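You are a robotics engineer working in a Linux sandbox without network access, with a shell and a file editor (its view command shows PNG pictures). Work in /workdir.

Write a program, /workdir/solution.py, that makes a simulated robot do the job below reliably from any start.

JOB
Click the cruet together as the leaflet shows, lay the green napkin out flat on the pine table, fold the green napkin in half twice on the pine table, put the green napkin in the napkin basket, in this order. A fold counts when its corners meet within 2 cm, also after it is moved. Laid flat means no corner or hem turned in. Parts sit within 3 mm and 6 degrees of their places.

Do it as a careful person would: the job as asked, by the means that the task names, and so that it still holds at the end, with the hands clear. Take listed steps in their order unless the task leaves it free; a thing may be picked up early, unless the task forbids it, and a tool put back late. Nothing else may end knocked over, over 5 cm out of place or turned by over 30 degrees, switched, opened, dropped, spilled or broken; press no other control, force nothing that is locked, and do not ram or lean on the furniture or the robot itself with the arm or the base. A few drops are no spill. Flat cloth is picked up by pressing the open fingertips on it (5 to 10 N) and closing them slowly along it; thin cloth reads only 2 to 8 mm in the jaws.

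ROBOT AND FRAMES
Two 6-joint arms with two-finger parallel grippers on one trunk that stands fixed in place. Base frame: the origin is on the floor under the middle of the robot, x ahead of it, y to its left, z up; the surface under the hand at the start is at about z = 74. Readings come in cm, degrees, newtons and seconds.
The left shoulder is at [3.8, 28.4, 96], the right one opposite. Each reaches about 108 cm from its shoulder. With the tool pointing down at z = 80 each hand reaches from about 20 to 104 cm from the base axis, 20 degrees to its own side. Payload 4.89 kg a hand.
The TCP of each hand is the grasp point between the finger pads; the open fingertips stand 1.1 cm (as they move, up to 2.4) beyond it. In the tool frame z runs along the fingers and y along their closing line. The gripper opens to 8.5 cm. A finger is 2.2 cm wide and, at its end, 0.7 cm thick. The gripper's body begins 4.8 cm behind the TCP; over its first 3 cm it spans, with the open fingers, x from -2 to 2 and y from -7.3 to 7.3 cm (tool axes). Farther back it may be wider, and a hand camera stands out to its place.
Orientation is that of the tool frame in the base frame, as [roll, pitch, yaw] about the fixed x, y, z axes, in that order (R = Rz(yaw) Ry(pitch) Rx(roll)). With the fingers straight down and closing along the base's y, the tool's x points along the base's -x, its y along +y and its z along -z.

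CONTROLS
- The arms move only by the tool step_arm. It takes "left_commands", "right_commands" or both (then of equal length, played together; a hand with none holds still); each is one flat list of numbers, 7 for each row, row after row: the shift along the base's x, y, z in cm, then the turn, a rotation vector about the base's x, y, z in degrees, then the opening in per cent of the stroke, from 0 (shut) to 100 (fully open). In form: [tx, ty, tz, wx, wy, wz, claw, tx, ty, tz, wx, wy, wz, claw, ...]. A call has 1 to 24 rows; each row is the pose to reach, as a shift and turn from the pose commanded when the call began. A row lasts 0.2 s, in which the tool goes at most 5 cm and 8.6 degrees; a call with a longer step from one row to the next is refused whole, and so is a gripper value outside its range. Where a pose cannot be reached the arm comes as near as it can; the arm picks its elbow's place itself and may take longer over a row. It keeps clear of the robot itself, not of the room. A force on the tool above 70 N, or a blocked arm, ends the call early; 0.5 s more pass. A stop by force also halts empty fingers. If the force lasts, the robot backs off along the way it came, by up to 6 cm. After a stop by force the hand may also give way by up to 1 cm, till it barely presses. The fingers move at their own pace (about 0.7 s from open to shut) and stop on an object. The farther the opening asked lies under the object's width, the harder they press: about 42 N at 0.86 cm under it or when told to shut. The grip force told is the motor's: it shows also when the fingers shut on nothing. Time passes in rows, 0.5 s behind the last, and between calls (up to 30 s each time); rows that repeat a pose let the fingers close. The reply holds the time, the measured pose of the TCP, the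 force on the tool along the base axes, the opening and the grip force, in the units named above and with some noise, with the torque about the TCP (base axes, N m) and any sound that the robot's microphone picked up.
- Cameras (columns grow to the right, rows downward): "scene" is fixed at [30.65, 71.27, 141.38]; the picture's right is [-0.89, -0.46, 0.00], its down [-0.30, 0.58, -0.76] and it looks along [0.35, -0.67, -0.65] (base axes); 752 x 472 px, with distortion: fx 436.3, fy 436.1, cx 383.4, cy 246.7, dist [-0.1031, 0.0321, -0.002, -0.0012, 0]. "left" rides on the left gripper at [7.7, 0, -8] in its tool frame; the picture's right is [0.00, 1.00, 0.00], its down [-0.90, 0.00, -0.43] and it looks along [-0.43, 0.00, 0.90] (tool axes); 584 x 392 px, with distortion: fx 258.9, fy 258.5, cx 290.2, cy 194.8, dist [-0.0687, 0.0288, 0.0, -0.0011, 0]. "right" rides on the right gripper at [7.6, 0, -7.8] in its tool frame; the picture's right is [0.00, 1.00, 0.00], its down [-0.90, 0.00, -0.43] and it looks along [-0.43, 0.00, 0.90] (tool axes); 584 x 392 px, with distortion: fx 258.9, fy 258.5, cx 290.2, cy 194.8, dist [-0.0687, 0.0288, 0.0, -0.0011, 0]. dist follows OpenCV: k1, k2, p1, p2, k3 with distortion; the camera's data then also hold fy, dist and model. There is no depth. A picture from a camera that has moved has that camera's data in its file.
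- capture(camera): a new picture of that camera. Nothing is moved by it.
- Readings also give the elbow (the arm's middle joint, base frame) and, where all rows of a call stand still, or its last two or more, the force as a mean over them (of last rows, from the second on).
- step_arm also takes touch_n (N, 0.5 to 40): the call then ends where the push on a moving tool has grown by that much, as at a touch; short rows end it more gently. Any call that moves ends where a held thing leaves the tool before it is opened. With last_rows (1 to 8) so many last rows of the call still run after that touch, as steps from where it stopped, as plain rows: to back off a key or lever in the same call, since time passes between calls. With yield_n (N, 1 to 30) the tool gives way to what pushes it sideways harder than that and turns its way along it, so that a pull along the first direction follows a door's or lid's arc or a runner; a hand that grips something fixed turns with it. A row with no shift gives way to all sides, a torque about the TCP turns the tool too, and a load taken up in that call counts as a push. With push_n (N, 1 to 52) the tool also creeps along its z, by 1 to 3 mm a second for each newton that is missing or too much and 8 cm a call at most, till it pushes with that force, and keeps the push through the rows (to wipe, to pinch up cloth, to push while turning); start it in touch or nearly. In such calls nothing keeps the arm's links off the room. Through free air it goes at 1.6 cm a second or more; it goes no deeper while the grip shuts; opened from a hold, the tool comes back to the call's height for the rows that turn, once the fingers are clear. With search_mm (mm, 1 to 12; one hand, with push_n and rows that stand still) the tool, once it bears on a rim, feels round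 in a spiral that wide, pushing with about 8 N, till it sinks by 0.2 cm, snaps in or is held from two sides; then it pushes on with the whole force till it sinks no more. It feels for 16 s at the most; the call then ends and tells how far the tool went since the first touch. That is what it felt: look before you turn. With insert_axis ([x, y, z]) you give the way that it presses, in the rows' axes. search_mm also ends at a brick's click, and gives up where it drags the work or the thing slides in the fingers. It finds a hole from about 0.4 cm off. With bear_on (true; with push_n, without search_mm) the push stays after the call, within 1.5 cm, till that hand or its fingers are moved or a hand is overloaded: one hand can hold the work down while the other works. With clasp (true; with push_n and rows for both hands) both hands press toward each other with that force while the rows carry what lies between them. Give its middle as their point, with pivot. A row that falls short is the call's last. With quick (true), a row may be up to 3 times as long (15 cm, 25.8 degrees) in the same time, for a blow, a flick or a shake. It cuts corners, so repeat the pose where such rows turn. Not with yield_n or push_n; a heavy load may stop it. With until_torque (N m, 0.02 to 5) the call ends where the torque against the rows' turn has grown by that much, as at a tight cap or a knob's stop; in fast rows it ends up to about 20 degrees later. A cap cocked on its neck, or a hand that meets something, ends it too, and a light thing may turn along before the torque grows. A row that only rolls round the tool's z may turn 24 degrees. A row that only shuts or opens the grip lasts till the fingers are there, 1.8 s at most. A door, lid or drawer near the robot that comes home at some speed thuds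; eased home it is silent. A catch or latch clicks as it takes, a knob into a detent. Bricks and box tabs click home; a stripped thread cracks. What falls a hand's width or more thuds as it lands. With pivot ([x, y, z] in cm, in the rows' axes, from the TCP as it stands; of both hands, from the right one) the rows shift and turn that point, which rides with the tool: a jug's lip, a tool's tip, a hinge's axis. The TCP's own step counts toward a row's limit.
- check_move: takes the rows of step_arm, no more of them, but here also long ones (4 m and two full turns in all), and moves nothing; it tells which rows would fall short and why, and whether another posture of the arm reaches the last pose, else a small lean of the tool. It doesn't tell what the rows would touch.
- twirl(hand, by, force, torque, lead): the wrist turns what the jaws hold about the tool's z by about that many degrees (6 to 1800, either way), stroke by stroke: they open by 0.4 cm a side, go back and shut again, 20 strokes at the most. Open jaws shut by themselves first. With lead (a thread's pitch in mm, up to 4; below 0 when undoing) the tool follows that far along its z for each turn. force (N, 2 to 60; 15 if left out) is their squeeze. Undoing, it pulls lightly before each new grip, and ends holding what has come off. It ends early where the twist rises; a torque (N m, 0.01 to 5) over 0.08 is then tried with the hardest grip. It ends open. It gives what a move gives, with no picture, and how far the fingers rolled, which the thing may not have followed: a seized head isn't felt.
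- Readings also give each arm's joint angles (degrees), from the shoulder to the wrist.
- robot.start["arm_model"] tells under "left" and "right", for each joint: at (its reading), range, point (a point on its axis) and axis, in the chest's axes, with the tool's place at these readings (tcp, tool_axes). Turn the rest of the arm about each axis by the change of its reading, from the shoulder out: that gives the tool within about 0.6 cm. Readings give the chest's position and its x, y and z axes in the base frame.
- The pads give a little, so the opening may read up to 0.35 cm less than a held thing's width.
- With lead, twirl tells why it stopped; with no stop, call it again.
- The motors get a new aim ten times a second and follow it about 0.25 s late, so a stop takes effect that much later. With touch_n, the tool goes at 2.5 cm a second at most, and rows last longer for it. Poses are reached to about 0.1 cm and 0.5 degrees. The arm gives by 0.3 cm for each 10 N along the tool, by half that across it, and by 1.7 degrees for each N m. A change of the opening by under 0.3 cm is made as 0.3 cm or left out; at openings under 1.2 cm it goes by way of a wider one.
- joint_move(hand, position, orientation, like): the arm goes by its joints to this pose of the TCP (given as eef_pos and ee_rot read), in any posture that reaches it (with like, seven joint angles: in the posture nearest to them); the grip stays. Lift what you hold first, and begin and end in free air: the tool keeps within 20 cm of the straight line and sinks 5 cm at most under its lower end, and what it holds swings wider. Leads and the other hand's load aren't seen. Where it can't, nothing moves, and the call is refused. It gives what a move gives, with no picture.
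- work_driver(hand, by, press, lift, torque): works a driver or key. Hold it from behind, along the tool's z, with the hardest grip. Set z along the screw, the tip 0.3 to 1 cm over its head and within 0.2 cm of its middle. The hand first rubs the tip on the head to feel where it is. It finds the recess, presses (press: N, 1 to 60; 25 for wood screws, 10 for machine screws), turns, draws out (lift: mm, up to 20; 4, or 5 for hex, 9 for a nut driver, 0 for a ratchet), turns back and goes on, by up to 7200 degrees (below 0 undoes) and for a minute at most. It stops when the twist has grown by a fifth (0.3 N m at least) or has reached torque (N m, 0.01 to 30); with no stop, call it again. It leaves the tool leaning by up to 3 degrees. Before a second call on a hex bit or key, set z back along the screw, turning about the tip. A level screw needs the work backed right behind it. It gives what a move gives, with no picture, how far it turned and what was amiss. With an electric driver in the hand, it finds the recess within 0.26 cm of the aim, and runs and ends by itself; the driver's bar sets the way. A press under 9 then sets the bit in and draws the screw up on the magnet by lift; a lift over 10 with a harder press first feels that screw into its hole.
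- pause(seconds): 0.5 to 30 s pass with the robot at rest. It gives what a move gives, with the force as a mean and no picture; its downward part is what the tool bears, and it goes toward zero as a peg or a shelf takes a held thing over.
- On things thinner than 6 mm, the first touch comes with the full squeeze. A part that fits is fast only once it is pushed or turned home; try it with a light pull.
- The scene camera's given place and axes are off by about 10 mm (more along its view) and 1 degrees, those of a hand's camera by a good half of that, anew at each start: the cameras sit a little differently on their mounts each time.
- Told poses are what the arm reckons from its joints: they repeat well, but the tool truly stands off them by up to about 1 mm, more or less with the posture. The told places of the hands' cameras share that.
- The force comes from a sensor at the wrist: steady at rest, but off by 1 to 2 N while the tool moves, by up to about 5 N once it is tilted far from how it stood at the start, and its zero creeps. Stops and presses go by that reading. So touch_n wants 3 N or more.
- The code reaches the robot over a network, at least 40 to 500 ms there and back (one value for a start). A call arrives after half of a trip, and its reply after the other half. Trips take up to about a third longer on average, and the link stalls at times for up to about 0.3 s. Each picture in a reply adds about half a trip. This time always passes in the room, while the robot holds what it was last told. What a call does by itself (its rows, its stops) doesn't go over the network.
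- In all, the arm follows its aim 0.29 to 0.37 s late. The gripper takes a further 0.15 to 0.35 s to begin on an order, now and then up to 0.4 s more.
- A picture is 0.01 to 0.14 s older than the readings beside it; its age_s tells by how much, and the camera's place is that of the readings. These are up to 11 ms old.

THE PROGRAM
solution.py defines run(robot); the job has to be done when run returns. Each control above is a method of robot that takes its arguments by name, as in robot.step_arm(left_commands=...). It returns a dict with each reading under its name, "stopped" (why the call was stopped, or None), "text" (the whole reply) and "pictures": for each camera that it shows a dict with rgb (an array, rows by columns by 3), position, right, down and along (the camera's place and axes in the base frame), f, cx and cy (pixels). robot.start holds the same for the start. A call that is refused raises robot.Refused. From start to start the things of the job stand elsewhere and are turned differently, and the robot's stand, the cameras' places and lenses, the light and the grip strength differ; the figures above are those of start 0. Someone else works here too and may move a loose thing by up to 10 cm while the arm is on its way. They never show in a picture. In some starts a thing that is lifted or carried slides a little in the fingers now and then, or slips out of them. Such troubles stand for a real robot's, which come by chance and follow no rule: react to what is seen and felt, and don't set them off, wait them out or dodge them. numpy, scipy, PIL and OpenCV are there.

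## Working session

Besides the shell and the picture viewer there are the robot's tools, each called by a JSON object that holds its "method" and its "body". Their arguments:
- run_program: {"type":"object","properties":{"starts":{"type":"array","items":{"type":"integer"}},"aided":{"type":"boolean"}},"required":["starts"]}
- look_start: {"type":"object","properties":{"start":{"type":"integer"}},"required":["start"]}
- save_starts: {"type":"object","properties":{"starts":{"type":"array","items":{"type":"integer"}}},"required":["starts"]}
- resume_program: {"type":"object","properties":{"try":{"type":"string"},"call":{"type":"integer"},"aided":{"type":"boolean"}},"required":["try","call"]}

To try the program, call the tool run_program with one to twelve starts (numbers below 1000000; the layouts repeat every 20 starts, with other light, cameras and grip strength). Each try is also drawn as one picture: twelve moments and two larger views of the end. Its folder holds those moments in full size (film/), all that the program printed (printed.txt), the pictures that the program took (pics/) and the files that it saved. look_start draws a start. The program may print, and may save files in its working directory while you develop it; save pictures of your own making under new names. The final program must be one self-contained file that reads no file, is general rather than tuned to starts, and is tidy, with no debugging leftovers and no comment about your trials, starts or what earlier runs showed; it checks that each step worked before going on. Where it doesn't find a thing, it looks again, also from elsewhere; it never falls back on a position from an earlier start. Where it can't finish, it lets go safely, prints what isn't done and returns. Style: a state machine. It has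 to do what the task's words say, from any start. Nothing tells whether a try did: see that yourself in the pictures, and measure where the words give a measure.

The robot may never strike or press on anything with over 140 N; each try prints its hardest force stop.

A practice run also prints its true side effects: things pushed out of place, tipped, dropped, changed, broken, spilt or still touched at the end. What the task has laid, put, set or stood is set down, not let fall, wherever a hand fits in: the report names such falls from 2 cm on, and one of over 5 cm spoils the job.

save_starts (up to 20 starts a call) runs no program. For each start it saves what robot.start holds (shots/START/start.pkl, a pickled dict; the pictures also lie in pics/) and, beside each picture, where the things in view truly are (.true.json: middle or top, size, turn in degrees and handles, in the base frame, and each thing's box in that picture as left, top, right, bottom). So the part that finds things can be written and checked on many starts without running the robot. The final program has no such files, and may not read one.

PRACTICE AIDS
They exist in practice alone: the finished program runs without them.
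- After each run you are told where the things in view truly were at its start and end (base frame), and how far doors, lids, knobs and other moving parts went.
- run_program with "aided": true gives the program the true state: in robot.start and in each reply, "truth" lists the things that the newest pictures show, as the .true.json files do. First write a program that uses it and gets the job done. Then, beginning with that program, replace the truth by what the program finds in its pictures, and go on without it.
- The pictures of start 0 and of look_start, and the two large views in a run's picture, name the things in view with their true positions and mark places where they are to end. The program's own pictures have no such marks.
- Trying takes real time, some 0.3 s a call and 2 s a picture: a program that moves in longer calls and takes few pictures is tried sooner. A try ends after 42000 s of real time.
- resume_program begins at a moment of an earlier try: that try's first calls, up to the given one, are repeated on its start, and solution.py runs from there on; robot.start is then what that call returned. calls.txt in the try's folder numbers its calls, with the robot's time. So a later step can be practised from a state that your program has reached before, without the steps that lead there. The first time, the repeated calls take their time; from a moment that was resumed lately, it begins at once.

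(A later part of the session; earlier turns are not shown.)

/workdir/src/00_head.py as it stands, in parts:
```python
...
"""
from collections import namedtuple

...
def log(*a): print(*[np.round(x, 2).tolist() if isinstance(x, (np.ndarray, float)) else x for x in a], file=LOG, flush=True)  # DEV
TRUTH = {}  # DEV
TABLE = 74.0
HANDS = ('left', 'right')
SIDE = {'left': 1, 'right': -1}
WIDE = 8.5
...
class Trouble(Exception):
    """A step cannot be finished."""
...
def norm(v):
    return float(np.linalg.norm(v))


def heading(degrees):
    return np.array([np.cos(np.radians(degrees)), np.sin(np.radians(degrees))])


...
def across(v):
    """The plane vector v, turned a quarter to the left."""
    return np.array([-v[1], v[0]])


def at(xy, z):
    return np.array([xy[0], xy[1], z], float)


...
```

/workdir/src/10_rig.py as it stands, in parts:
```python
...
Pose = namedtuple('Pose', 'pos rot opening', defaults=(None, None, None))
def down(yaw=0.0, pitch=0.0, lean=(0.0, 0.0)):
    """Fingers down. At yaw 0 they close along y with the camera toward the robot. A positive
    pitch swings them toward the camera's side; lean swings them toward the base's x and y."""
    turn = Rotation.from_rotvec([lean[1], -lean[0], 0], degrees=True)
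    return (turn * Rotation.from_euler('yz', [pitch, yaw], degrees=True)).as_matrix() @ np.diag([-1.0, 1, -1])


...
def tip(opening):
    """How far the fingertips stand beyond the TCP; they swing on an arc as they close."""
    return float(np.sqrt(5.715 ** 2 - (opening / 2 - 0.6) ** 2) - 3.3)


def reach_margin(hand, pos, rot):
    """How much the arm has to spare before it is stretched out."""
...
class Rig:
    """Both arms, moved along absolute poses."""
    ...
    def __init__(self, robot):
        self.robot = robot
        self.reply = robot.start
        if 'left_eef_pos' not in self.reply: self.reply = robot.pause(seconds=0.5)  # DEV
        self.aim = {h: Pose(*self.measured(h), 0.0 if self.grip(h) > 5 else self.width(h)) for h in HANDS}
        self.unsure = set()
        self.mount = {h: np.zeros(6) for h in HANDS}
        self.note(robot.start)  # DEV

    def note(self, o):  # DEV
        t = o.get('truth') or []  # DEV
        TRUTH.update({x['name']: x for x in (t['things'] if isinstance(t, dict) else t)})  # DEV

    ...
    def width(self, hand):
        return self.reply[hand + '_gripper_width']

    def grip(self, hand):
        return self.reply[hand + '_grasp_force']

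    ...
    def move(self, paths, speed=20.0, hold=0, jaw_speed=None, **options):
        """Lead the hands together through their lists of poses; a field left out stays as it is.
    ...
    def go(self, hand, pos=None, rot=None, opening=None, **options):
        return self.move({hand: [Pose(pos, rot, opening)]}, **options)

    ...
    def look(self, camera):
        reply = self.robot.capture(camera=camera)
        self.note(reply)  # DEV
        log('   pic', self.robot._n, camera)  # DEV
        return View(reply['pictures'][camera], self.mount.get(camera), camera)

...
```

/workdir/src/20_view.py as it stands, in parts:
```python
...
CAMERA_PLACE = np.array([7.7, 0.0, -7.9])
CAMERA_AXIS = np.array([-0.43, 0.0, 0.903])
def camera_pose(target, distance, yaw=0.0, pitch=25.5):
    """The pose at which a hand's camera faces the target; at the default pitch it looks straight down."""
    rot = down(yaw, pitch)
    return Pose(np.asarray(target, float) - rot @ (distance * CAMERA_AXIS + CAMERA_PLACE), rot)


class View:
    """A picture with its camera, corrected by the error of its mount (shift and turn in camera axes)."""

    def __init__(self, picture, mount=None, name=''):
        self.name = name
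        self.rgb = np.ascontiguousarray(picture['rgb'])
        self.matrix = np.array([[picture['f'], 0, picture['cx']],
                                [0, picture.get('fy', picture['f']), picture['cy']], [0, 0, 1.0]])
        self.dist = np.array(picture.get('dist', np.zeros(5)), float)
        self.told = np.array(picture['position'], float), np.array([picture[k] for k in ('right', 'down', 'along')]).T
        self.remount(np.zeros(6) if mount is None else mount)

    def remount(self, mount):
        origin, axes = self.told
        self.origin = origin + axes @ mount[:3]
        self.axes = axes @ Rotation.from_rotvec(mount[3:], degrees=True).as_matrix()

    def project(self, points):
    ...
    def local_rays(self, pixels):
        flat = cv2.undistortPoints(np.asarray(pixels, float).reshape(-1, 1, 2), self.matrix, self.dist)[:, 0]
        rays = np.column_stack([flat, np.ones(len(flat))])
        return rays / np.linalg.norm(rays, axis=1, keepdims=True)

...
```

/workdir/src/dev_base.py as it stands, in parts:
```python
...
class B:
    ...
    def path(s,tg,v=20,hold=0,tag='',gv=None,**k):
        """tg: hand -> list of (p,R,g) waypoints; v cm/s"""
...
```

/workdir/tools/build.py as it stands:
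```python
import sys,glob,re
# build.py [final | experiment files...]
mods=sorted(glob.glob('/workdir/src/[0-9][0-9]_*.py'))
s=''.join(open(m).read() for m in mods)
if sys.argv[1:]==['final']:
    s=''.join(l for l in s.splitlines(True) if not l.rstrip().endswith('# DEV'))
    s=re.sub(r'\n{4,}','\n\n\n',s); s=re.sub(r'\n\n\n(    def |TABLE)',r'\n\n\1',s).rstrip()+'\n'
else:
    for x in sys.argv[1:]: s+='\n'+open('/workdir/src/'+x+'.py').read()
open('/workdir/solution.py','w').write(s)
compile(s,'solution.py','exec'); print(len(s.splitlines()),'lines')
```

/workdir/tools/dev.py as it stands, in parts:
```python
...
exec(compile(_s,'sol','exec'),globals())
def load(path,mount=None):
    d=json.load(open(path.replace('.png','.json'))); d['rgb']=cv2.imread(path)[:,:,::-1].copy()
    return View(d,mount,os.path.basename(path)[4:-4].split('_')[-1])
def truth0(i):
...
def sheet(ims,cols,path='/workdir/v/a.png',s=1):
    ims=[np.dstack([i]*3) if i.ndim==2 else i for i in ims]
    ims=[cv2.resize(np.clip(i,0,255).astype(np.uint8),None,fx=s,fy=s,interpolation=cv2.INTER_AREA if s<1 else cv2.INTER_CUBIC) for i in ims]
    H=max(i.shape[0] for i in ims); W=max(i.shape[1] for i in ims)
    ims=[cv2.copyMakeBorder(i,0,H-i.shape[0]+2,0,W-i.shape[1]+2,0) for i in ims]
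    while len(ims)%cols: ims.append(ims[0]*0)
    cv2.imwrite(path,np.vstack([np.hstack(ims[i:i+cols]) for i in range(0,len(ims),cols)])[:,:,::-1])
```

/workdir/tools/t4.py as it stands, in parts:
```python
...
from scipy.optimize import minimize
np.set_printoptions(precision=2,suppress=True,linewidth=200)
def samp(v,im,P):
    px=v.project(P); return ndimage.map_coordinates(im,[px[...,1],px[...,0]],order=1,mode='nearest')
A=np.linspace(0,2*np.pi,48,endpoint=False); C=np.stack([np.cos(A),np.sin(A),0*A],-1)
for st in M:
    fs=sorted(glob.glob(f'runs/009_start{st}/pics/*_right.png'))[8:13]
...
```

```bash
cd /workdir && for s in 0 3 15 8; do echo == $s; grep -E "^PART|snap" runs/011_start$s/log.txt | sed -E "s/#[0-9]+ t=[0-9.]+ r \[[^,]*, [^,]*, ([^]]*)\]/z=\1/" | sed -E 's/^PART ([a-z ]+) -?[0-9].*/\n\1:/' | tr -d '\n' | sed -E "s/(salt|pepper|white|black|pick|handle)/\n\1/g"; echo; done; grep -B1 -A10 "PART salt" runs/011_start8/log.txt | tail -5| cut -c1-130; grep -A11 "PART pepper" runs/011_start8/log.txt | cut -c1-130
```

```text
== 0

salt pot:
pepper pot:
white top:z=81.92 F[-2.8, 0.9, 19.4] w3.47 g41.3 push_n  ['heard: snap']
black top:z=81.21 F[-2.4, 1.8, 28.3] w3.47 g40.3 push_n  ['heard: snap']
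pick holder:
handle:z=86.74 F[-2.3, 1.0, 30.1] w2.16 g42.0 push_n  ['heard: snap']
== 3

salt pot:
pepper pot:
white top:z=82.67 F[0.1, -0.4, 1.6] w3.45 g29.4 push_n search_mm stopped in row 6 (right hand): it sank and bears again, or is held from two ['the right tool went since the first touch: [-0.16, -0.43, -0.08]', 'heard: snap']
black top:z=81.91 F[-4.6, 1.4, 18.7] w3.45 g29.3 push_n  ['heard: snap']
pick holder:
handle:z=87.38 F[-4.1, 1.5, 20.2] w2.12 g29.8 push_n  ['heard: snap']
== 15

salt pot:
pepper pot:
white top:z=82.31 F[-3.3, 2.4, 18.0] w3.44 g37.7 push_n  ['heard: snap']
black top:z=81.93 F[-2.4, 0.4, 21.3] w3.44 g37.5 push_n  ['heard: snap']
pick holder:
handle:z=87.27 F[-1.2, 3.4, 18.4] w2.17 g37.9 push_n  ['heard: snap']
== 8

salt pot:
pepper pot:
white top:z=78.58 F[-6.3, 5.7, 49.2] w3.38 g28.8 push_n  ['heard: snap']
black top:z=80.1 F[-2.8, 2.5, 21.4] w3.46 g28.6 push_n  ['heard: snap']
pick holder:
handle:z=87.41 F[-1.3, 1.1, 19.7] w2.2 g29.6 push_n  ['heard: snap']
#21 t=42.1 r [68.37, -62.97, 88.03] F[0.1, -0.1, -0.7] w2.99 g29.6   
#22 t=44.0 r [68.36, -62.97, 81.75] F[0.3, -0.3, 0.0] w2.99 g29.7   
#23 t=45.2 r [68.36, -62.97, 81.76] F[0.3, 0.0, -0.2] w2.99 g30.2   
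#24 t=47.6 r [68.34, -63.03, 80.21] F[0.6, -0.5, 0.8] w2.99 g29.3 touch_n stopped in row 6 (right hand): the force on the tool cha
 touch bottom 75.17 time: 47.6 chest position: [-0.0, -0.0, 96.01] chest axes: [[1.0, 0.0, 0.0], [0.0, 1.0, 0.0], [0.0, 0.0, 1.0]]
PART pepper pot 60 0.58 30 2.17
#35 t=69.3 r [66.58, -45.23, 94.0] F[0.3, -0.6, -0.3] w4.39 g0.1   
#36 t=71.6 r [66.57, -45.21, 81.99] F[-0.2, -0.3, 0.3] w4.39 g0.0   
#37 t=72.9 r [66.59, -45.2, 81.89] F[0.0, -0.4, 0.3] w4.39 g0.0   
#38 t=74.7 r [66.56, -45.19, 79.4] F[-0.1, -0.3, 0.2] w4.39 g0.1 touch_n  
#39 t=76.8 r [66.56, -45.19, 79.4] F[0.1, -0.1, 0.7] w2.95 g29.6   
#40 t=79.8 r [65.81, -68.86, 87.99] F[-0.2, -0.1, -0.5] w2.92 g30.0   
#41 t=81.7 r [65.83, -68.84, 81.65] F[0.2, -0.5, 0.1] w2.92 g29.9   
#42 t=83.0 r [65.8, -68.83, 81.76] F[0.2, -0.5, -0.1] w2.92 g29.6   
#43 t=85.0 r [65.76, -68.83, 80.57] F[0.1, -0.4, 1.3] w2.92 g29.8 touch_n stopped in row 6 (right hand): the force on the tool cha
 touch bottom 75.53 time: 85.0 chest position: [0.0, -0.0, 95.98] chest axes: [[1.0, 0.0, 0.0], [0.0, 1.0, 0.0], [0.0, 0.0, 1.0]] 
#44 t=87.5 r [65.77, -68.86, 80.56] F[-3.7, 1.2, 19.7] w2.92 g30.5 push_n  
```

```bash
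cd /workdir
cat > src/x8.py <<'EOF'
def run(robot):
    r=Rig(robot); T=TRUTH
    r.move({h:[camera_pose([60,y,TABLE],46)._replace(opening=WIDE)] for h,y in(('left',14),('right',-38))},hold=1)
    r.look('left'); r.look('right')
    nap=np.array(T['green napkin']['centre']); 
    for h in HANDS:
        o='left' if h=='right' else 'right'
        r.go(o,[50,50*SIDE[o],105],down())
        for yaw,pitch,d,side in((0,25,30,16),(60,25,28,-10),(60,-5,28,0),(0,25,28,-16),(-60,25,28,10),(-60,-5,28,0)):
            p=camera_pose(nap+side*down(yaw)[:,1],d,yaw,pitch)
            res=r.move({h:[p]},hold=1); r.look(h); log('margin',reach_margin(h,p.pos,p.rot),res)
    h='right'; s=np.array(T['cruet stand']['centre']); t=np.array(T['cruet tray']['centre'])
    log('STAND')
    r.go(h,at(s,100),down()); r.go(h,at(s,85),hold=1); r.look(h)
    r.move({h:[camera_pose(s,22,0,-15)]},hold=1); r.look(h)
    r.go(h,at(s,100),down())
    for yaw,pitch,d in((0,20,32),(-45,-5,32),(45,-5,32)):
        r.move({h:[camera_pose(t+[1,0,0],d,yaw,pitch)]},hold=1); r.look(h)
    for n,up in (('cruet salt pot',6),('cruet pepper pot',6),('white cruet top',7),('black cruet top',7),('pick holder',6),('cruet handle',6)):
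        p=np.array(T[n]['centre']); r.move({h:[Pose(at(r.aim[h].pos,95)),Pose(at(p,95),down()),Pose(at(p,T[n]['foot_top_z'][1]+up))]},hold=1); r.look(h); log('HOVER',T[n])
EOF
python3 tools/build.py x8
```

```text
283 lines
```

{"method": "run_program", "body": {"starts": [3,21,22,24,25,26,27,38], "aided": true}}

```text
start 3: the program ran to its end; ended at 77 s after 53 calls; force stops 0; side effects: none; picture: runs/012_start3/film.png
truly, at the start (base frame, cm): cruet stand middle [53.6, -14.8, 75.5], turned 118.0 degrees; cruet salt pot middle [53.5, -38.4, 76.9], turned -83.0 degrees; cruet pepper pot middle [52.7, -31.6, 76.9], turned -83.0 degrees; pick holder middle [60.9, -37.4, 77.1], turned -83.0 degrees; cruet handle middle [60.1, -30.7, 80.4], turned -83.0 degrees; white cruet top middle [45.2, -32.5, 75.1], turned -83.0 degrees; black cruet top middle [46.0, -39.3, 75.1], turned -83.0 degrees; green napkin middle [52.0, 8.2, 75.6], its own corners [[62.2, 11.2, 75.0], [58.3, 0.2, 74.1], [56.8, 0.4, 77.2], [37.0, 13.9, 74.1]], 38% lying open; pine table top [77.5, -20.5, 74.0], turned -90.0 degrees; linen basket top [51.7, 32.5, 74.5], turned -90.0 degrees; cruet tray middle [53.1, -35.0, 75.7], turned -83.0 degrees; napkin basket middle [51.7, 32.5, 76.0], turned -90.0 degrees
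truly, at the end (base frame, cm): cruet stand middle [53.6, -14.8, 75.5], turned 118.0 degrees; cruet salt pot middle [53.5, -38.4, 76.9], turned -83.0 degrees; cruet pepper pot middle [52.7, -31.6, 76.9], turned -83.0 degrees; pick holder middle [60.9, -37.4, 77.1], turned -83.0 degrees; cruet handle middle [60.1, -30.7, 80.4], turned -83.0 degrees; white cruet top middle [45.2, -32.5, 75.1], turned -83.0 degrees; black cruet top middle [46.0, -39.3, 75.1], turned -83.0 degrees; green napkin middle [52.0, 8.2, 75.6], its own corners [[62.2, 11.2, 75.0], [58.3, 0.2, 74.1], [56.8, 0.4, 77.2], [37.0, 13.9, 74.1]], 38% lying open; pine table top [77.5, -20.5, 74.0], turned -90.0 degrees; linen basket top [51.7, 32.5, 74.5], turned -90.0 degrees; cruet tray middle [53.1, -35.0, 75.7], turned -83.0 degrees; napkin basket middle [51.7, 32.5, 76.0], turned -90.0 degrees

start 21: the program ran to its end; ended at 74 s after 53 calls; force stops 0; side effects: none; picture: runs/012_start21/film.png
truly, at the start (base frame, cm): cruet stand middle [63.2, -30.7, 75.5], turned 134.0 degrees; cruet salt pot middle [61.1, -52.2, 76.9], turned -95.0 degrees; cruet pepper pot middle [61.7, -45.5, 76.9], turned -95.0 degrees; pick holder middle [68.5, -52.9, 77.1], turned -95.0 degrees; cruet handle middle [69.1, -46.1, 80.4], turned -95.0 degrees; white cruet top middle [54.2, -44.8, 75.1], turned -95.0 degrees; black cruet top middle [53.6, -51.6, 75.1], turned -95.0 degrees; green napkin middle [62.0, -6.8, 75.6], its own corners [[72.2, -3.8, 75.0], [68.3, -14.8, 74.1], [66.8, -14.6, 77.2], [47.0, -1.1, 74.1]], 38% lying open; pine table top [87.5, -35.5, 74.0], turned -90.0 degrees; linen basket top [60.9, 16.0, 74.5], turned -91.0 degrees; napkin basket middle [60.9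, 16.0, 76.0], turned -91.0 degrees; cruet tray middle [61.4, -48.9, 75.7], turned -95.0 degrees
truly, at the end (base frame, cm): cruet stand middle [63.2, -30.7, 75.5], turned 134.0 degrees; cruet salt pot middle [61.1, -52.2, 76.9], turned -95.0 degrees; cruet pepper pot middle [61.7, -45.5, 76.9], turned -95.0 degrees; pick holder middle [68.5, -52.9, 77.1], turned -95.0 degrees; cruet handle middle [69.1, -46.1, 80.4], turned -95.0 degrees; white cruet top middle [54.2, -44.8, 75.1], turned -95.0 degrees; black cruet top middle [53.6, -51.6, 75.1], turned -95.0 degrees; green napkin middle [62.0, -6.8, 75.6], its own corners [[72.2, -3.8, 75.0], [68.3, -14.8, 74.1], [66.8, -14.6, 77.2], [47.0, -1.1, 74.1]], 38% lying open; pine table top [87.5, -35.5, 74.0], turned -90.0 degrees; linen basket top [60.9, 16.0, 74.5], turned -91.0 degrees; cruet tray middle [61.4, -48.9, 75.7], turned -95.0 degrees

start 22: the program ran to its end; ended at 78 s after 53 calls; force stops 0; side effects: none; picture: runs/012_start22/film.png
truly, at the start (base frame, cm): cruet stand middle [61.8, -24.5, 75.5], turned -163.0 degrees; cruet salt pot middle [58.5, -47.9, 76.9], turned -90.0 degrees; cruet pepper pot middle [58.5, -41.1, 76.9], turned -90.0 degrees; pick holder middle [66.0, -47.9, 77.1], turned -90.0 degrees; cruet handle middle [66.0, -41.1, 80.4], turned -90.0 degrees; white cruet top middle [51.0, -41.1, 75.1], turned -90.0 degrees; black cruet top middle [51.0, -47.9, 75.1], turned -90.0 degrees; green napkin middle [57.0, -1.8, 75.6], its own corners [[67.2, 1.2, 75.0], [63.3, -9.8, 74.1], [61.8, -9.6, 77.2], [42.0, 3.9, 74.1]], 38% lying open; pine table top [82.5, -30.5, 74.0], turned -90.0 degrees; linen basket top [54.7, 20.9, 74.5], turned -92.0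 degrees; napkin basket middle [54.7, 20.9, 76.0], turned -92.0 degrees; cruet tray middle [58.5, -44.5, 75.7], turned -90.0 degrees
truly, at the end (base frame, cm): cruet stand middle [61.8, -24.5, 75.5], turned -163.0 degrees; cruet salt pot middle [58.5, -47.9, 76.9], turned -90.0 degrees; cruet pepper pot middle [58.5, -41.1, 76.9], turned -90.0 degrees; pick holder middle [66.0, -47.9, 77.1], turned -90.0 degrees; cruet handle middle [66.0, -41.1, 80.4], turned -90.0 degrees; white cruet top middle [51.0, -41.1, 75.1], turned -90.0 degrees; black cruet top middle [51.0, -47.9, 75.1], turned -90.0 degrees; green napkin middle [57.0, -1.8, 75.6], its own corners [[67.2, 1.2, 75.0], [63.3, -9.8, 74.1], [61.8, -9.6, 77.2], [42.0, 3.9, 74.1]], 38% lying open; pine table top [82.5, -30.5, 74.0], turned -90.0 degrees; linen basket top [54.7, 20.9, 74.5], turned -92.0 degrees; cruet tray middle [58.5, -44.5, 75.7], turned -90.0 degrees; napkin basket middle [54.7, 20.9, 76.0], turned -92.0 degrees

start 24: the program ran to its end; ended at 72 s after 53 calls; force stops 0; side effects: none; picture: runs/012_start24/film.png
truly, at the start (base frame, cm): cruet stand middle [48.1, -23.1, 75.5], turned 33.0 degrees; cruet salt pot middle [49.0, -47.4, 76.9], turned -89.0 degrees; cruet pepper pot middle [48.9, -40.6, 76.9], turned -89.0 degrees; pick holder middle [56.5, -47.2, 77.1], turned -89.0 degrees; cruet handle middle [56.4, -40.5, 80.4], turned -89.0 degrees; white cruet top middle [41.4, -40.7, 75.1], turned -89.0 degrees; black cruet top middle [41.5, -47.5, 75.1], turned -89.0 degrees; green napkin middle [47.0, -1.8, 75.6], its own corners [[57.2, 1.2, 75.0], [53.3, -9.8, 74.1], [51.8, -9.6, 77.2], [32.0, 3.9, 74.1]], 38% lying open; pine table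 top [72.5, -30.5, 74.0], turned -90.0 degrees; linen basket top [46.7, 22.5, 74.5], turned -90.0 degrees; napkin basket middle [46.7, 22.5, 76.0], turned -90.0 degrees; cruet tray middle [49.0, -44.0, 75.7], turned -89.0 degrees
truly, at the end (base frame, cm): cruet stand middle [48.1, -23.1, 75.5], turned 33.0 degrees; cruet salt pot middle [49.0, -47.4, 76.9], turned -89.0 degrees; cruet pepper pot middle [48.9, -40.6, 76.9], turned -89.0 degrees; pick holder middle [56.5, -47.2, 77.1], turned -89.0 degrees; cruet handle middle [56.3, -40.6, 80.4], turned -89.0 degrees; white cruet top middle [41.4, -40.7, 75.1], turned -89.0 degrees; black cruet top middle [41.5, -47.5, 75.1], turned -89.0 degrees; green napkin middle [47.0, -1.8, 75.6], its own corners [[57.2, 1.2, 75.0], [53.3, -9.8, 74.1], [51.8, -9.6, 77.2], [32.0, 3.9, 74.1]], 38% lying open; pine table top [72.5, -30.5, 74.0], turned -90.0 degrees; cruet tray middle [49.0, -44.0, 75.7], turned -89.0 degrees; napkin basket middle [46.7, 22.5, 76.0], turned -90.0 degrees

start 25: the program ran to its end; ended at 75 s after 53 calls; force stops 0; side effects: none; picture: runs/012_start25/film.png
truly, at the start (base frame, cm): cruet stand middle [51.5, -12.9, 75.5], turned 92.0 degrees; cruet salt pot middle [51.7, -37.5, 76.9], turned -83.0 degrees; cruet pepper pot middle [50.8, -30.8, 76.9], turned -83.0 degrees; pick holder middle [59.1, -36.6, 77.1], turned -83.0 degrees; cruet handle middle [58.2, -29.8, 80.4], turned -83.0 degrees; white cruet top middle [43.4, -31.8, 75.1], turned -83.0 degrees; black cruet top middle [44.2, -38.5, 75.1], turned -83.0 degrees; green napkin middle [52.0, 8.2, 75.6], its own corners [[62.2, 11.2, 75.0], [58.3, 0.2, 74.1], [56.8, 0.4, 77.2], [37.0, 13.9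, 74.1]], 38% lying open; pine table top [77.5, -20.5, 74.0], turned -90.0 degrees; linen basket top [51.0, 31.4, 74.5], turned -88.0 degrees; napkin basket middle [51.0, 31.4, 76.0], turned -88.0 degrees; cruet tray middle [51.2, -34.2, 75.7], turned -83.0 degrees
truly, at the end (base frame, cm): cruet stand middle [51.5, -12.9, 75.5], turned 92.0 degrees; cruet salt pot middle [51.7, -37.5, 76.9], turned -83.0 degrees; cruet pepper pot middle [50.8, -30.8, 76.9], turned -83.0 degrees; pick holder middle [59.1, -36.6, 77.1], turned -83.0 degrees; cruet handle middle [58.2, -29.8, 80.4], turned -83.0 degrees; white cruet top middle [43.4, -31.8, 75.1], turned -83.0 degrees; black cruet top middle [44.2, -38.5, 75.1], turned -83.0 degrees; green napkin middle [52.0, 8.2, 75.6], its own corners [[62.2, 11.2, 75.0], [58.3, 0.2, 74.1], [56.8, 0.4, 77.2], [37.0, 13.9, 74.1]], 38% lying open; pine table top [77.5, -20.5, 74.0], turned -90.0 degrees; linen basket top [51.0, 31.4, 74.5], turned -88.0 degrees; cruet tray middle [51.2, -34.2, 75.7], turned -83.0 degrees; napkin basket middle [51.0, 31.4, 76.0], turned -88.0 degrees

start 26: the program ran to its end; ended at 82 s after 53 calls; force stops 0; side effects: none; picture: runs/012_start26/film.png
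truly, at the start (base frame, cm): cruet stand middle [62.5, -19.9, 75.5], turned -32.0 degrees; cruet salt pot middle [56.0, -42.8, 76.9], turned -94.0 degrees; cruet pepper pot middle [56.5, -36.0, 76.9], turned -94.0 degrees; pick holder middle [63.5, -43.3, 77.1], turned -94.0 degrees; cruet handle middle [64.0, -36.5, 80.4], turned -94.0 degrees; white cruet top middle [49.0, -35.5, 75.1], turned -94.0 degrees; black cruet top middle [48.6, -42.3, 75.1], turned -94.0 degrees; green napkin middle [57.0, 3.2, 75.6], its own corners [[67.2, 6.2, 75.0], [63.3, -4.8, 74.1], [61.8, -4.6, 77.2], [42.0, 8.9, 74.1]], 38% lying open; pine table top [82.5, -25.5, 74.0], turned -90.0 degrees; linen basket top [56.3, 27.3, 74.5], turned -90.0 degrees; cruet tray middle [56.3, -39.4, 75.7], turned -94.0 degrees; napkin basket middle [56.3, 27.3, 76.0], turned -90.0 degrees
truly, at the end (base frame, cm): cruet stand middle [62.5, -19.9, 75.5], turned -32.0 degrees; cruet salt pot middle [56.0, -42.8, 76.9], turned -94.0 degrees; cruet pepper pot middle [56.5, -36.0, 76.9], turned -94.0 degrees; pick holder middle [63.5, -43.3, 77.1], turned -94.0 degrees; cruet handle middle [64.0, -36.5, 80.4], turned -94.0 degrees; white cruet top middle [49.0, -35.5, 75.1], turned -94.0 degrees; black cruet top middle [48.6, -42.3, 75.1], turned -94.0 degrees; green napkin middle [57.0, 3.2, 75.6], its own corners [[67.2, 6.2, 75.0], [63.3, -4.8, 74.1], [61.8, -4.6, 77.2], [42.0, 8.9, 74.1]], 38% lying open; pine table top [82.5, -25.5, 74.0], turned -90.0 degrees; linen basket top [56.3, 27.3, 74.5], turned -90.0 degrees; cruet tray middle [56.3, -39.4, 75.7], turned -94.0 degrees; napkin basket middle [56.3, 27.3, 76.0], turned -90.0 degrees

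start 27: the program ran to its end; ended at 88 s after 53 calls; force stops 0; side effects: none; picture: runs/012_start27/film.png
truly, at the start (base frame, cm): cruet stand middle [52.7, -24.6, 75.5], turned 107.0 degrees; cruet salt pot middle [48.5, -47.9, 76.9], turned -90.0 degrees; cruet pepper pot middle [48.5, -41.1, 76.9], turned -90.0 degrees; pick holder middle [56.0, -47.9, 77.1], turned -90.0 degrees; cruet handle middle [56.0, -41.1, 80.4], turned -90.0 degrees; white cruet top middle [41.0, -41.1, 75.1], turned -90.0 degrees; black cruet top middle [41.0, -47.9, 75.1], turned -90.0 degrees; green napkin middle [47.0, -1.8, 75.6], its own corners [[57.2, 1.2, 75.0], [53.3, -9.8, 74.1], [51.8, -9.6, 77.2], [32.0, 3.9, 74.1]], 38% lying open; pine table top [72.5, -30.5, 74.0], turned -90.0 degrees; linen basket top [45.7, 21.5, 74.5], turned -93.0 degrees; napkin basket middle [45.7, 21.5, 76.0], turned -93.0 degrees; cruet tray middle [48.5, -44.5, 75.7], turned -90.0 degrees
truly, at the end (base frame, cm): cruet stand middle [52.7, -24.6, 75.5], turned 107.0 degrees; cruet salt pot middle [48.5, -47.9, 76.9], turned -90.0 degrees; cruet pepper pot middle [48.5, -41.1, 76.9], turned -90.0 degrees; pick holder middle [56.0, -47.9, 77.1], turned -90.0 degrees; cruet handle middle [56.0, -41.1, 80.4], turned -90.0 degrees; white cruet top middle [41.0, -41.1, 75.1], turned -90.0 degrees; black cruet top middle [41.0, -47.9, 75.1], turned -90.0 degrees; green napkin middle [47.0, -1.8, 75.6], its own corners [[57.2, 1.2, 75.0], [53.3, -9.8, 74.1], [51.8, -9.6, 77.2], [32.0, 3.9, 74.1]], 38% lying open; pine table top [72.5, -30.5, 74.0], turned -90.0 degrees; linen basket top [45.7, 21.5, 74.5], turned -93.0 degrees; cruet tray middle [48.5, -44.5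, 75.7], turned -90.0 degrees; napkin basket middle [45.7, 21.5, 76.0], turned -93.0 degrees; cruet leaflet middle [94.4, -21.1, 87.3], turned -83.0 degrees

start 38: the program ran to its end; ended at 74 s after 53 calls; force stops 0; side effects: none; picture: runs/012_start38/film.png
truly, at the start (base frame, cm): cruet stand middle [60.8, -11.3, 75.5], turned 7.0 degrees; cruet salt pot middle [57.0, -32.6, 76.9], turned -91.0 degrees; cruet pepper pot middle [57.2, -25.8, 76.9], turned -91.0 degrees; pick holder middle [64.5, -32.8, 77.1], turned -91.0 degrees; cruet handle middle [64.7, -26.0, 80.4], turned -91.0 degrees; white cruet top middle [49.7, -25.6, 75.1], turned -91.0 degrees; black cruet top middle [49.5, -32.4, 75.1], turned -91.0 degrees; green napkin middle [57.3, 13.2, 75.7], its own corners [[67.3, 16.2, 74.8], [63.3, 5.2, 74.1], [62.0, 6.5, 77.1], [44.3, 13.8, 75.2]], 33% lying open; pine table top [82.5, -15.5, 74.0], turned -90.0 degrees; linen basket top [56.3, 31.3, 74.5], turned -90.0 degrees; cruet tray middle [57.1, -29.2, 75.7], turned -91.0 degrees; napkin basket middle [56.3, 31.3, 76.0], turned -90.0 degrees
truly, at the end (base frame, cm): cruet stand middle [60.8, -11.3, 75.5], turned 7.0 degrees; cruet salt pot middle [57.0, -32.6, 76.9], turned -91.0 degrees; cruet pepper pot middle [57.2, -25.8, 76.9], turned -91.0 degrees; pick holder middle [64.5, -32.8, 77.1], turned -91.0 degrees; cruet handle middle [64.7, -26.0, 80.4], turned -91.0 degrees; white cruet top middle [49.7, -25.6, 75.1], turned -91.0 degrees; black cruet top middle [49.5, -32.4, 75.1], turned -91.0 degrees; green napkin middle [57.3, 13.2, 75.7], its own corners [[67.3, 16.2, 74.8], [63.3, 5.2, 74.1], [62.0, 6.5, 77.1], [44.3, 13.8, 75.2]], 33% lying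 open; pine table top [82.5, -15.5, 74.0], turned -90.0 degrees; linen basket top [56.3, 31.3, 74.5], turned -90.0 degrees; cruet tray middle [57.1, -29.2, 75.7], turned -91.0 degrees; napkin basket middle [56.3, 31.3, 76.0], turned -90.0 degrees
```

```bash
cd /workdir
grep -h margin runs/012_start21/log.txt runs/012_start24/log.txt | tr '\n' ' '
cat > tools/t5.py <<'EOF'
exec(open('/workdir/tools/dev.py').read())
ims=[]
for st in (3,21,22,25,27):
    fs=sorted(glob.glob(f'runs/012_start{st}/pics/*_right.png'))
    for k in (10,13,14,15,16,17,18):
        im=cv2.imread(fs[k])[:,:,::-1]; ims.append(im[50:300,167:417])
sheet(ims,7,s=1)
EOF
python3 tools/t5.py
```

```text
margin 10.21 None margin 6.98 None margin 13.23 None margin -6.3 fell short margin -1.98 fell short margin 22.52 None margin 1.39 None margin 5.63 None margin 29.71 None margin 15.31 None margin 12.52 None margin 22.21 None margin 24.84 None margin 21.91 None margin 26.07 None margin 7.48 None margin 12.18 None margin 36.26 None margin 9.3 None margin 14.48 None margin 38.53 None margin 27.08 None margin 23.64 None margin 28.8 None 
```

View /workdir/v/a.png

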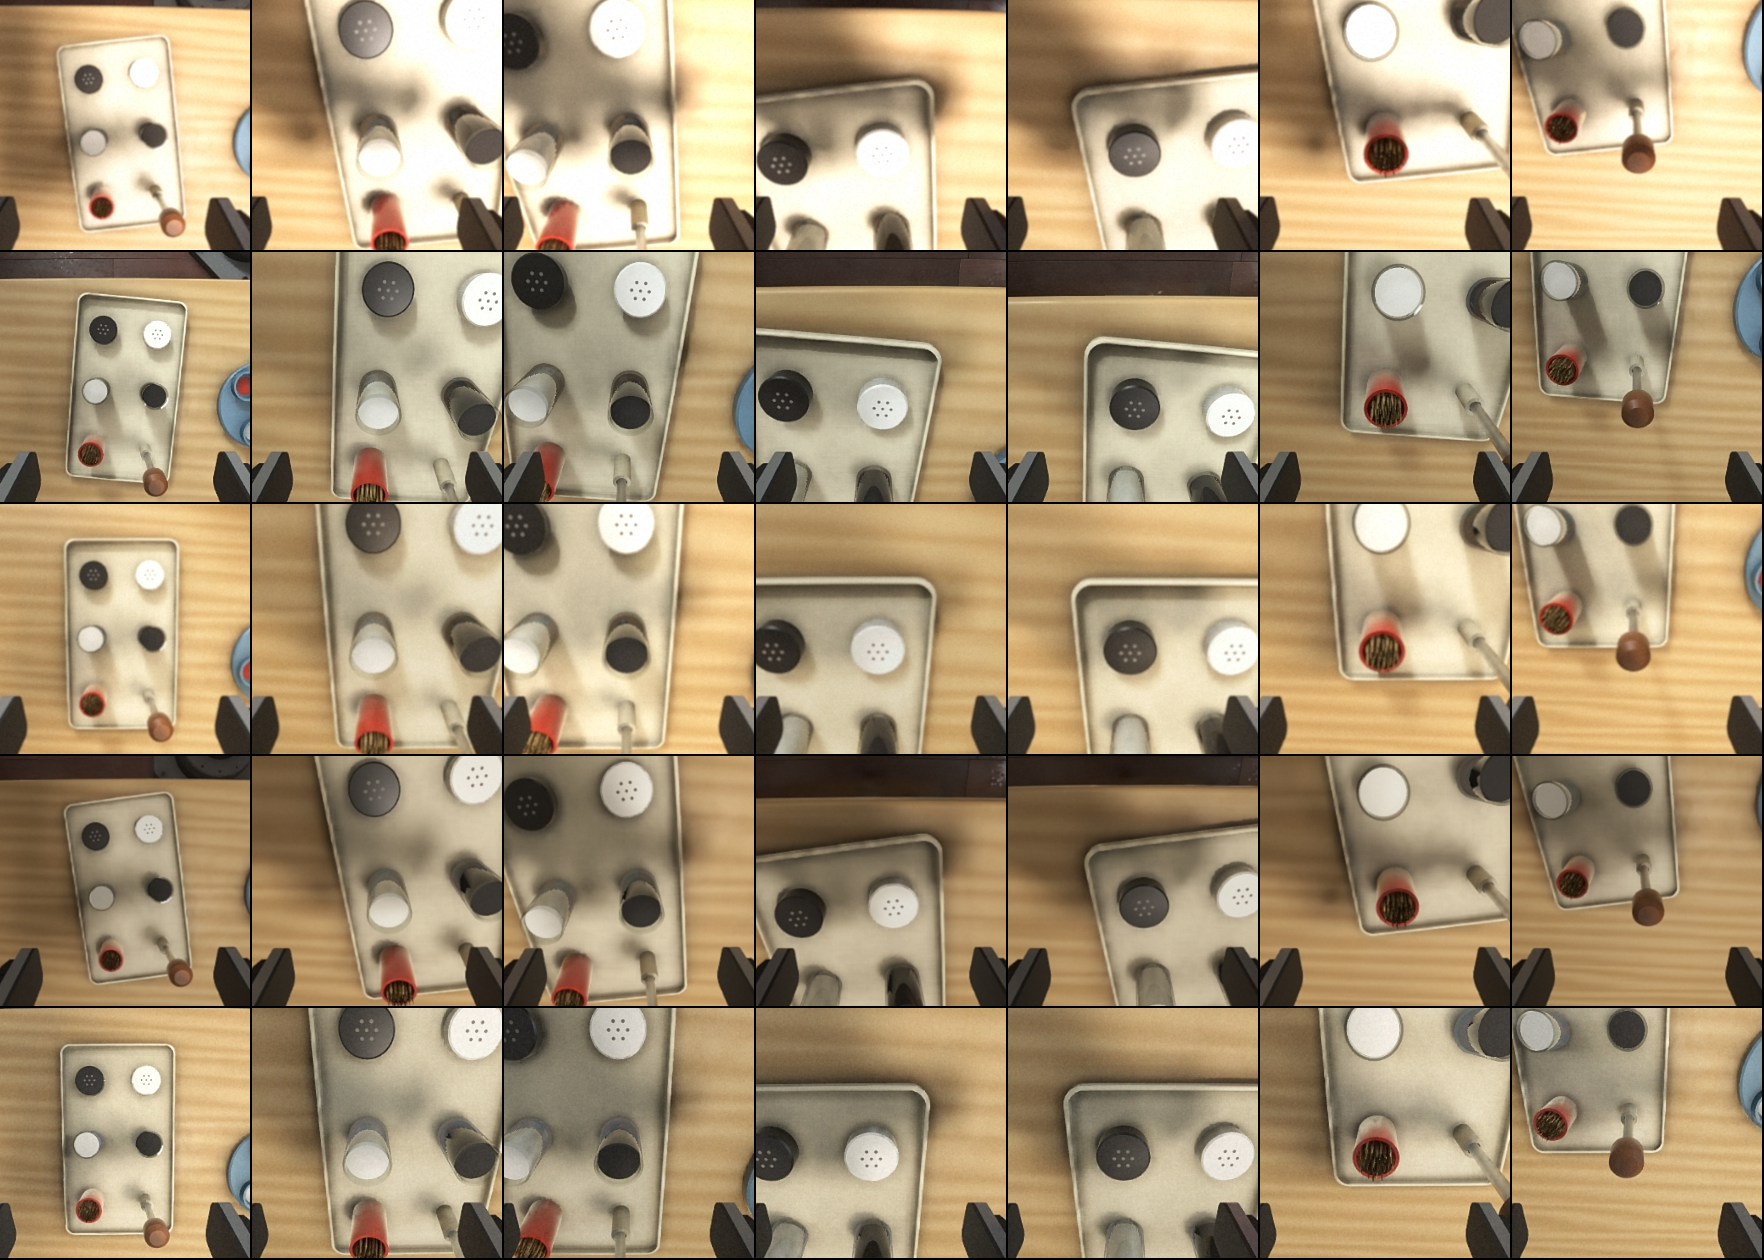

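```bash
cd /workdir && python3 - <<'EOF'
s=open('src/20_view.py').read()
s=s.replace('''    def __init__(self, picture, mount=None, name=''):
        self.name = name
        self.rgb = np.ascontiguousarray(picture['rgb'])
''','''    def __init__(self, picture, mount, wood, opening, holding=False):
        self.rgb = np.ascontiguousarray(picture['rgb'])
        self.tone = np.log(self.rgb + np.float32(6)) - np.float32(wood)
''').replace('''        self.remount(np.zeros(6) if mount is None else mount)
''','''        self.remount(mount)
        self.clear = self._past_fingers(opening, holding)
''')
s+='''
    def _past_fingers(self, opening, holding):
        """The pixels that the hand itself leaves free."""
        to_camera = np.array([[0, 1, 0], [-CAMERA_AXIS[2], 0, CAMERA_AXIS[0]], CAMERA_AXIS])
        end, half = tip(opening), opening / 2
        blocks = [[(2.2, -4.8, -4.5, 4.5), (3.0, -6.0, -4.5, 4.5)]]
        for side in (1, -1):
            inner = -0.3 if holding else half - 0.25
            pad = [(1.35, end + 0.2, inner, half + 1.1), (1.35, end - 4.0, inner, half + 1.8)]
            link = [(1.6, end - 3.0, half - 0.3, half + 2.4), (2.2, -5.0, 0.5, 7.5)]
            blocks += [[(x, z, side * a, side * b) for x, z, a, b in block] for block in (pad, link)]
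        clear = np.ones(self.rgb.shape[:2], np.uint8)
        for block in blocks:
            corners = np.array([(s * x, y, z) for x, z, *ys in block for y in ys for s in (1, -1)])
            pixels = self.project(self.told[0] + (corners - CAMERA_PLACE) @ (self.told[1] @ to_camera).T)
            cv2.fillConvexPoly(clear, cv2.convexHull(np.round(pixels).astype(np.int32)), 0)
        return clear

    def sample(self, points):
        """The tone at points in the room, against that of the table's wood, and whether they are in view."""
        pixels = self.project(points).astype(np.float32)
        grid = pixels.reshape(-1, pixels.shape[-2], 2)
        tone = cv2.remap(self.tone, grid, None, cv2.INTER_LINEAR, borderMode=cv2.BORDER_REPLICATE)
        seen = cv2.remap(self.clear, grid, None, cv2.INTER_NEAREST)
        return tone.reshape(np.shape(points)), seen.reshape(np.shape(points)[:-1]) > 0


class Sheet:
    """A square grid laid over the table: rows run along x, columns along y."""

    def __init__(self, centre, half, step):
        self.step = step
        count = 2 * int(round(half / step)) + 1
        self.corner = np.asarray(centre, float)[:2] - count // 2 * step
        self.xy = self.place(np.indices((count, count)).transpose(1, 2, 0))

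    def place(self, cells):
        return self.corner + np.asarray(cells) * self.step

    def cell(self, xy):
        return (np.asarray(xy) - self.corner) / self.step

    def points(self, z):
        return np.dstack([self.xy, np.broadcast_to(z, self.xy.shape[:2])])

    def read(self, image, xy):
        cells = self.cell(xy)
        return ndimage.map_coordinates(image.astype(np.float32), np.moveaxis(cells, -1, 0), order=1)

    def peak(self, score):
        cell = np.unravel_index(np.argmax(score), score.shape)
        return self.place(cell), float(score[cell])


def blur(image, sigma):
    return cv2.GaussianBlur(np.asarray(image, np.float32), (0, 0), sigma)


def circle(radius, centre=(0.0, 0.0)):
    """An outline: points, and their outward normals."""
    normals = heading(np.linspace(0, 360, 90, endpoint=False)).T
    return np.asarray(centre) + radius * normals, normals


def rectangle(length, width, yaw):
    points, normals = [], []
    for quarter in range(4):
        normal = heading(yaw + 90 * quarter)
        out, along = (width, length) if quarter % 2 else (length, width)
        for offset in np.arange(1.5 - along / 2, along / 2 - 1.4, 0.2):
            points.append(normal * out / 2 + offset * across(normal))
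            normals.append(normal)
    return np.array(points), np.array(normals)


class Edges:
    """The edges that pictures show at one height. With a tint, only those count at which the
    tone changes that way from the outside of an outline to its inside."""

    def __init__(self, views, sheet, z, tint=None, faint=0.02, sigma=1.0):
        self.sheet, self.order = sheet, 2 if tint is None else 1
        self.field, self.weight = np.zeros(sheet.xy.shape, np.float32), np.zeros(sheet.xy.shape[:2], np.float32)
        for view in views:
            tone, seen = view.sample(sheet.points(z))
            tone = blur(tone if tint is None else tone @ np.float32(tint), sigma)
            gx, gy = np.gradient(tone, axis=(0, 1))
            if tint is None:
                power = (gx * gx + gy * gy).mean(2) + faint ** 2
                field = np.dstack([(gx * gx - gy * gy).mean(2) / power, 2 * (gx * gy).mean(2) / power])
            else:
                field = -np.dstack([gx, gy]) / np.sqrt(gx * gx + gy * gy + faint ** 2)[..., None]
            self.field += field * seen[..., None]
            self.weight += seen

    def match(self, *outlines):
        """For each cell, how well the edges follow the outlines placed there, from -1 to 1."""
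        points, normals = (np.vstack(part) for part in zip(*outlines))
        reach = int(np.abs(points).max() / self.sheet.step) + 2
        cells = points / self.sheet.step + reach
        angle = self.order * np.arctan2(normals[:, 1], normals[:, 0])
        low, rest = np.floor(cells).astype(int), cells % 1

        def gather(image, values):
            kernel = np.zeros((2 * reach + 1,) * 2, np.float32)
            for corner in np.ndindex(2, 2):
                np.add.at(kernel, tuple((low + corner).T), values * np.abs(1 - rest - corner).prod(1))
            return cv2.filter2D(image, -1, kernel / len(points), borderType=cv2.BORDER_CONSTANT)

        total = gather(self.field[..., 0], np.cos(angle)) + gather(self.field[..., 1], np.sin(angle))
        return total / np.maximum(gather(self.weight, 1.0) + 0.15, 0.7)
'''
open('src/20_view.py','w').write(s)
s=open('src/10_rig.py').read()
s=s.replace("return View(reply['pictures'][camera], self.mount.get(camera), camera)","return View(reply['pictures'][camera], self.mount[camera], self.wood[camera], self.width(camera),\n                    holding=self.grip(camera) > 3)")
s=s.replace("        self.note(robot.start)  # DEV\n","        self.wood = {h: np.zeros(3) for h in HANDS}\n        self.note(robot.start)  # DEV\n")
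open('src/10_rig.py','w').write(s)
s=open('tools/dev.py').read()
s=s.replace("def load(path,mount=None):","def load(path,mount=np.zeros(6),wood=np.zeros(3),opening=8.5,holding=False):").replace("View(d,mount,os.path.basename(path)[4:-4].split('_')[-1])","View(d,mount,wood,opening,holding)")
s+='''
np.set_printoptions(precision=2,suppress=True,linewidth=200)
def show(tone,wood=np.log([225,180,115])): return np.clip(np.exp(tone+wood)-6,0,255)[::-1,::-1]
def heat(m,lo=0,hi=1): return cv2.applyColorMap(np.clip((np.asarray(m,float)[::-1,::-1]-lo)/(hi-lo)*255,0,255).astype(np.uint8),cv2.COLORMAP_VIRIDIS)[:,:,::-1]
'''
open('tools/dev.py','w').write(s)
EOF
cat > src/30_scene.py <<'EOF'


# ---------------------------------------------------------------- the table and what stands on it

BRIGHT = (1 / 3, 1 / 3, 1 / 3)
BLUE = (-1.0, 0.0, 1.0)


def wood_tone(view):
    """The colour that the table's wood has in this camera."""
    red, green, blue = view.tone[view.clear > 0].T
    warm = (red > green) & (green > blue + 0.1) & (green > np.median(green))
    if warm.sum() < 2000:
        raise Trouble('the table is not in view')
    return np.array([np.median(channel[warm]) for channel in (red, green, blue)])


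def find_mount(views):
    """The error of a camera's mount, from points that its pictures have in common."""
    sift = cv2.SIFT_create(nfeatures=1500, contrastThreshold=0.015)
    found = []
    for view in views:
        view.remount(np.zeros(6))
        grey = cv2.cvtColor(view.rgb, cv2.COLOR_RGB2GRAY)
        grey = np.clip(grey * (230 / np.percentile(grey, 95)), 0, 255).astype(np.uint8)
        keys, looks = sift.detectAndCompute(grey, view.clear)
        if len(keys) > 10:
            found.append((view, view.local_rays([key.pt for key in keys]), looks))

    def miss(a, rays_a, b, rays_b):
        """By how many pixels two rays miss each other, and the height at which they pass."""
        rays_a, rays_b = rays_a @ a.axes.T, rays_b @ b.axes.T
        normal = np.cross(rays_a, rays_b)
        sine = np.linalg.norm(normal, axis=1)
        depth = (np.cross(b.origin - a.origin, rays_b) * normal).sum(1) / sine ** 2
        gap = normal @ (b.origin - a.origin) / sine
        return gap * a.matrix[0, 0] / np.maximum(depth, 10), a.origin[2] + depth * rays_a[:, 2]

    ties = []
    for (a, rays_a, looks_a), (b, rays_b, looks_b) in combinations(found, 2):
        pairs = [(m.queryIdx, m.trainIdx) for m, rival in cv2.BFMatcher().knnMatch(looks_a, looks_b, k=2)
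                 if m.distance < 0.8 * rival.distance]
        i, j = np.array(pairs, int).reshape(-1, 2).T
        gap, height = miss(a, rays_a[i], b, rays_b[j])
        sound = (np.abs(gap) < 25) & (height > TABLE - 6) & (height < TABLE + 16)
        ties.append((a, rays_a[i[sound]], b, rays_b[j[sound]]))

    def misses(mount):
        for view in views:
            view.remount(mount)
        return np.concatenate([miss(*tie)[0] for tie in ties] + [mount / 2])

    mount = np.zeros(6)
    for scale in (4.0, 1.5, 0.5):
        mount = least_squares(misses, mount, loss='cauchy', f_scale=scale).x
    agreeing = (np.abs(misses(mount)) < 1).sum()
    log('mount', mount, agreeing)  # DEV
    return mount if agreeing > 150 else None
EOF
sed -i 's/^from collections import namedtuple/from collections import namedtuple\nfrom itertools import combinations/' src/00_head.py
cat > tools/prep.py <<'EOF'
exec(open('/workdir/tools/dev.py').read())
# mounts and wood tones for the perception data
import sys
D=pickle.load(open('v/cal.pkl','rb')) if os.path.exists('v/cal.pkl') else {}
for run in sorted(glob.glob('runs/012_*'))+sorted(glob.glob('runs/009_*')):
    for h in HANDS:
        fs=sorted(glob.glob(f'{run}/pics/*_{h}.png'))
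        V=[load(f) for f in fs[1:]]; m=find_mount(V[:7]); w=wood_tone(V[0]); m2=find_mount(V) if h=='right' else m
        D[run[5:],h]=(m2,w); print(run[5:],h,m,(m2-m) if h=='right' else '',np.exp(w).round())
pickle.dump(D,open('v/cal.pkl','wb'))
EOF
python3 tools/prep.py
```

```text
012_start21 left [ 0.06  0.17 -1.11 -0.08 -0.04  0.36]  [174. 146. 103.]
012_start21 right [-0.19 -0.2  -0.82  0.41  0.1  -0.11] [ 0. -0. -0.  0. -0. -0.] [173. 147. 104.]
012_start22 left [-0.16 -0.2   1.3  -0.21 -0.08  0.31]  [233. 182. 120.]
012_start22 right [ 0.12  0.18  0.21 -0.34  0.12  0.09] [-0.01  0.01  0.01  0.02  0.02  0.01] [214. 176. 119.]
012_start24 left [0.08 0.45 0.42 0.05 0.02 0.45]  [166. 136.  93.]
012_start24 right [ 0.11 -0.53 -0.53 -0.59 -0.03 -0.33] [ 0.01  0.02 -0.    0.04 -0.02 -0.01] [160. 130.  89.]
012_start25 left [ 0.55 -0.02  0.35 -0.61  0.08  0.48]  [169. 138.  96.]
012_start25 right [-0.21 -0.07 -0.9  -0.44 -0.03  0.3 ] [-0.01  0.04 -0.01  0.06  0.02  0.04] [190. 156. 111.]
012_start26 left [ 0.3  -0.51 -1.28 -0.09 -0.11 -0.24]  [228. 196. 144.]
012_start26 right [ 0.47 -0.17  0.25  0.69  0.19 -0.22] [-0.04  0.02  0.01  0.04  0.07  0.06] [208. 178. 133.]
012_start27 left [ 0.49  0.16  0.07  0.45 -0.33 -0.12]  [215. 184. 132.]
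012_start27 right [ 0.47  0.07  0.41 -0.32  0.44  0.25] [-0.01  0.03  0.01  0.07  0.01  0.02] [208. 176. 127.]
012_start3 left [-0.22 -0.18 -0.    0.03 -0.02 -0.2 ]  [241. 209. 153.]
012_start3 right [ 0.33 -0.05  0.01 -0.03  0.65 -0.46] [-0.03  0.03  0.04  0.09  0.05  0.06] [260. 243. 176.]
012_start38 left [-0.62 -0.31 -1.2   0.21 -0.05  0.52]  [187. 145.  96.]
012_start38 right [-0.21  0.37 -0.93 -0.17  0.15  0.08] [-0.09 -0.01 -0.06 -0.05  0.1  -0.01] [199. 154. 102.]
009_start0 left [-0.28  0.51  0.24  0.32  0.06 -1.02]  [189. 144.  91.]
009_start0 right [-0.15 -0.31 -1.5  -0.05 -0.05 -0.05] [-0.01  0.02 -0.01  0.01  0.03  0.02] [191. 151.  99.]
009_start10 left [ 0.31 -0.18  0.41  0.78  0.67 -0.31]  [179. 143.  92.]
009_start10 right [-0.18  0.68  0.49  0.32 -0.54  0.37] [ 0.   -0.02  0.03 -0.02 -0.01 -0.04] [95. 76. 48.]
009_start8 left [ 0.12 -0.53  0.14 -0.51 -0.01 -0.25]  [192. 149. 105.]
009_start8 right [ 0.15 -0.08 -0.24 -0.1   0.39 -0.12] [-0.01  0.07 -0.08  0.14  0.01  0.17] [238. 191. 137.]
009_start9 left [-0.3  -0.15 -0.23  0.1  -0.48  0.01]  [199. 164. 112.]
009_start9 right [-0.33 -0.21  0.22 -0.48 -0.42 -0.12] [-0.01 -0.06 -0.02 -0.12  0.02 -0.14] [243. 199. 137.]
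```

```bash
cd /workdir && cat >> tools/dev.py <<'EOF'
def views(run,h):
    m,w=pickle.load(open('/workdir/v/cal.pkl','rb'))[run,h]
    return [load(f,m,w) for f in sorted(glob.glob(f'/workdir/runs/{run}/pics/*_{h}.png'))]
RUNS=[(f'012_start{i}',i) for i in (3,21,22,24,25,26,27,38)]
EOF
cat > tools/t6.py <<'EOF'
exec(open('/workdir/tools/dev.py').read())
ims=[]
for run,i in [('012_start3',3),('012_start21',21),('012_start38',38),('009_start10',10)]:
    sh=Sheet([60,-12],62,.22); L=views(run,'left')[1]; R=views(run,'right')[1]
    a,sa=L.sample(sh.points(74.5)); b,sb=R.sample(sh.points(74.5))
    use=sa&((sh.xy[...,1]>-12)|~sb); t=np.where(use[...,None],a,b)*(sa|sb)[...,None]; t=t[150:430]
    ims+=[show(t),heat(t[...,2]-t[...,0],-.6,1.0),heat(t[...,1]-t[...,0],-.4,.8)]
sheet(ims,3)
EOF
python3 tools/t6.py
```

```text
(no output)
```

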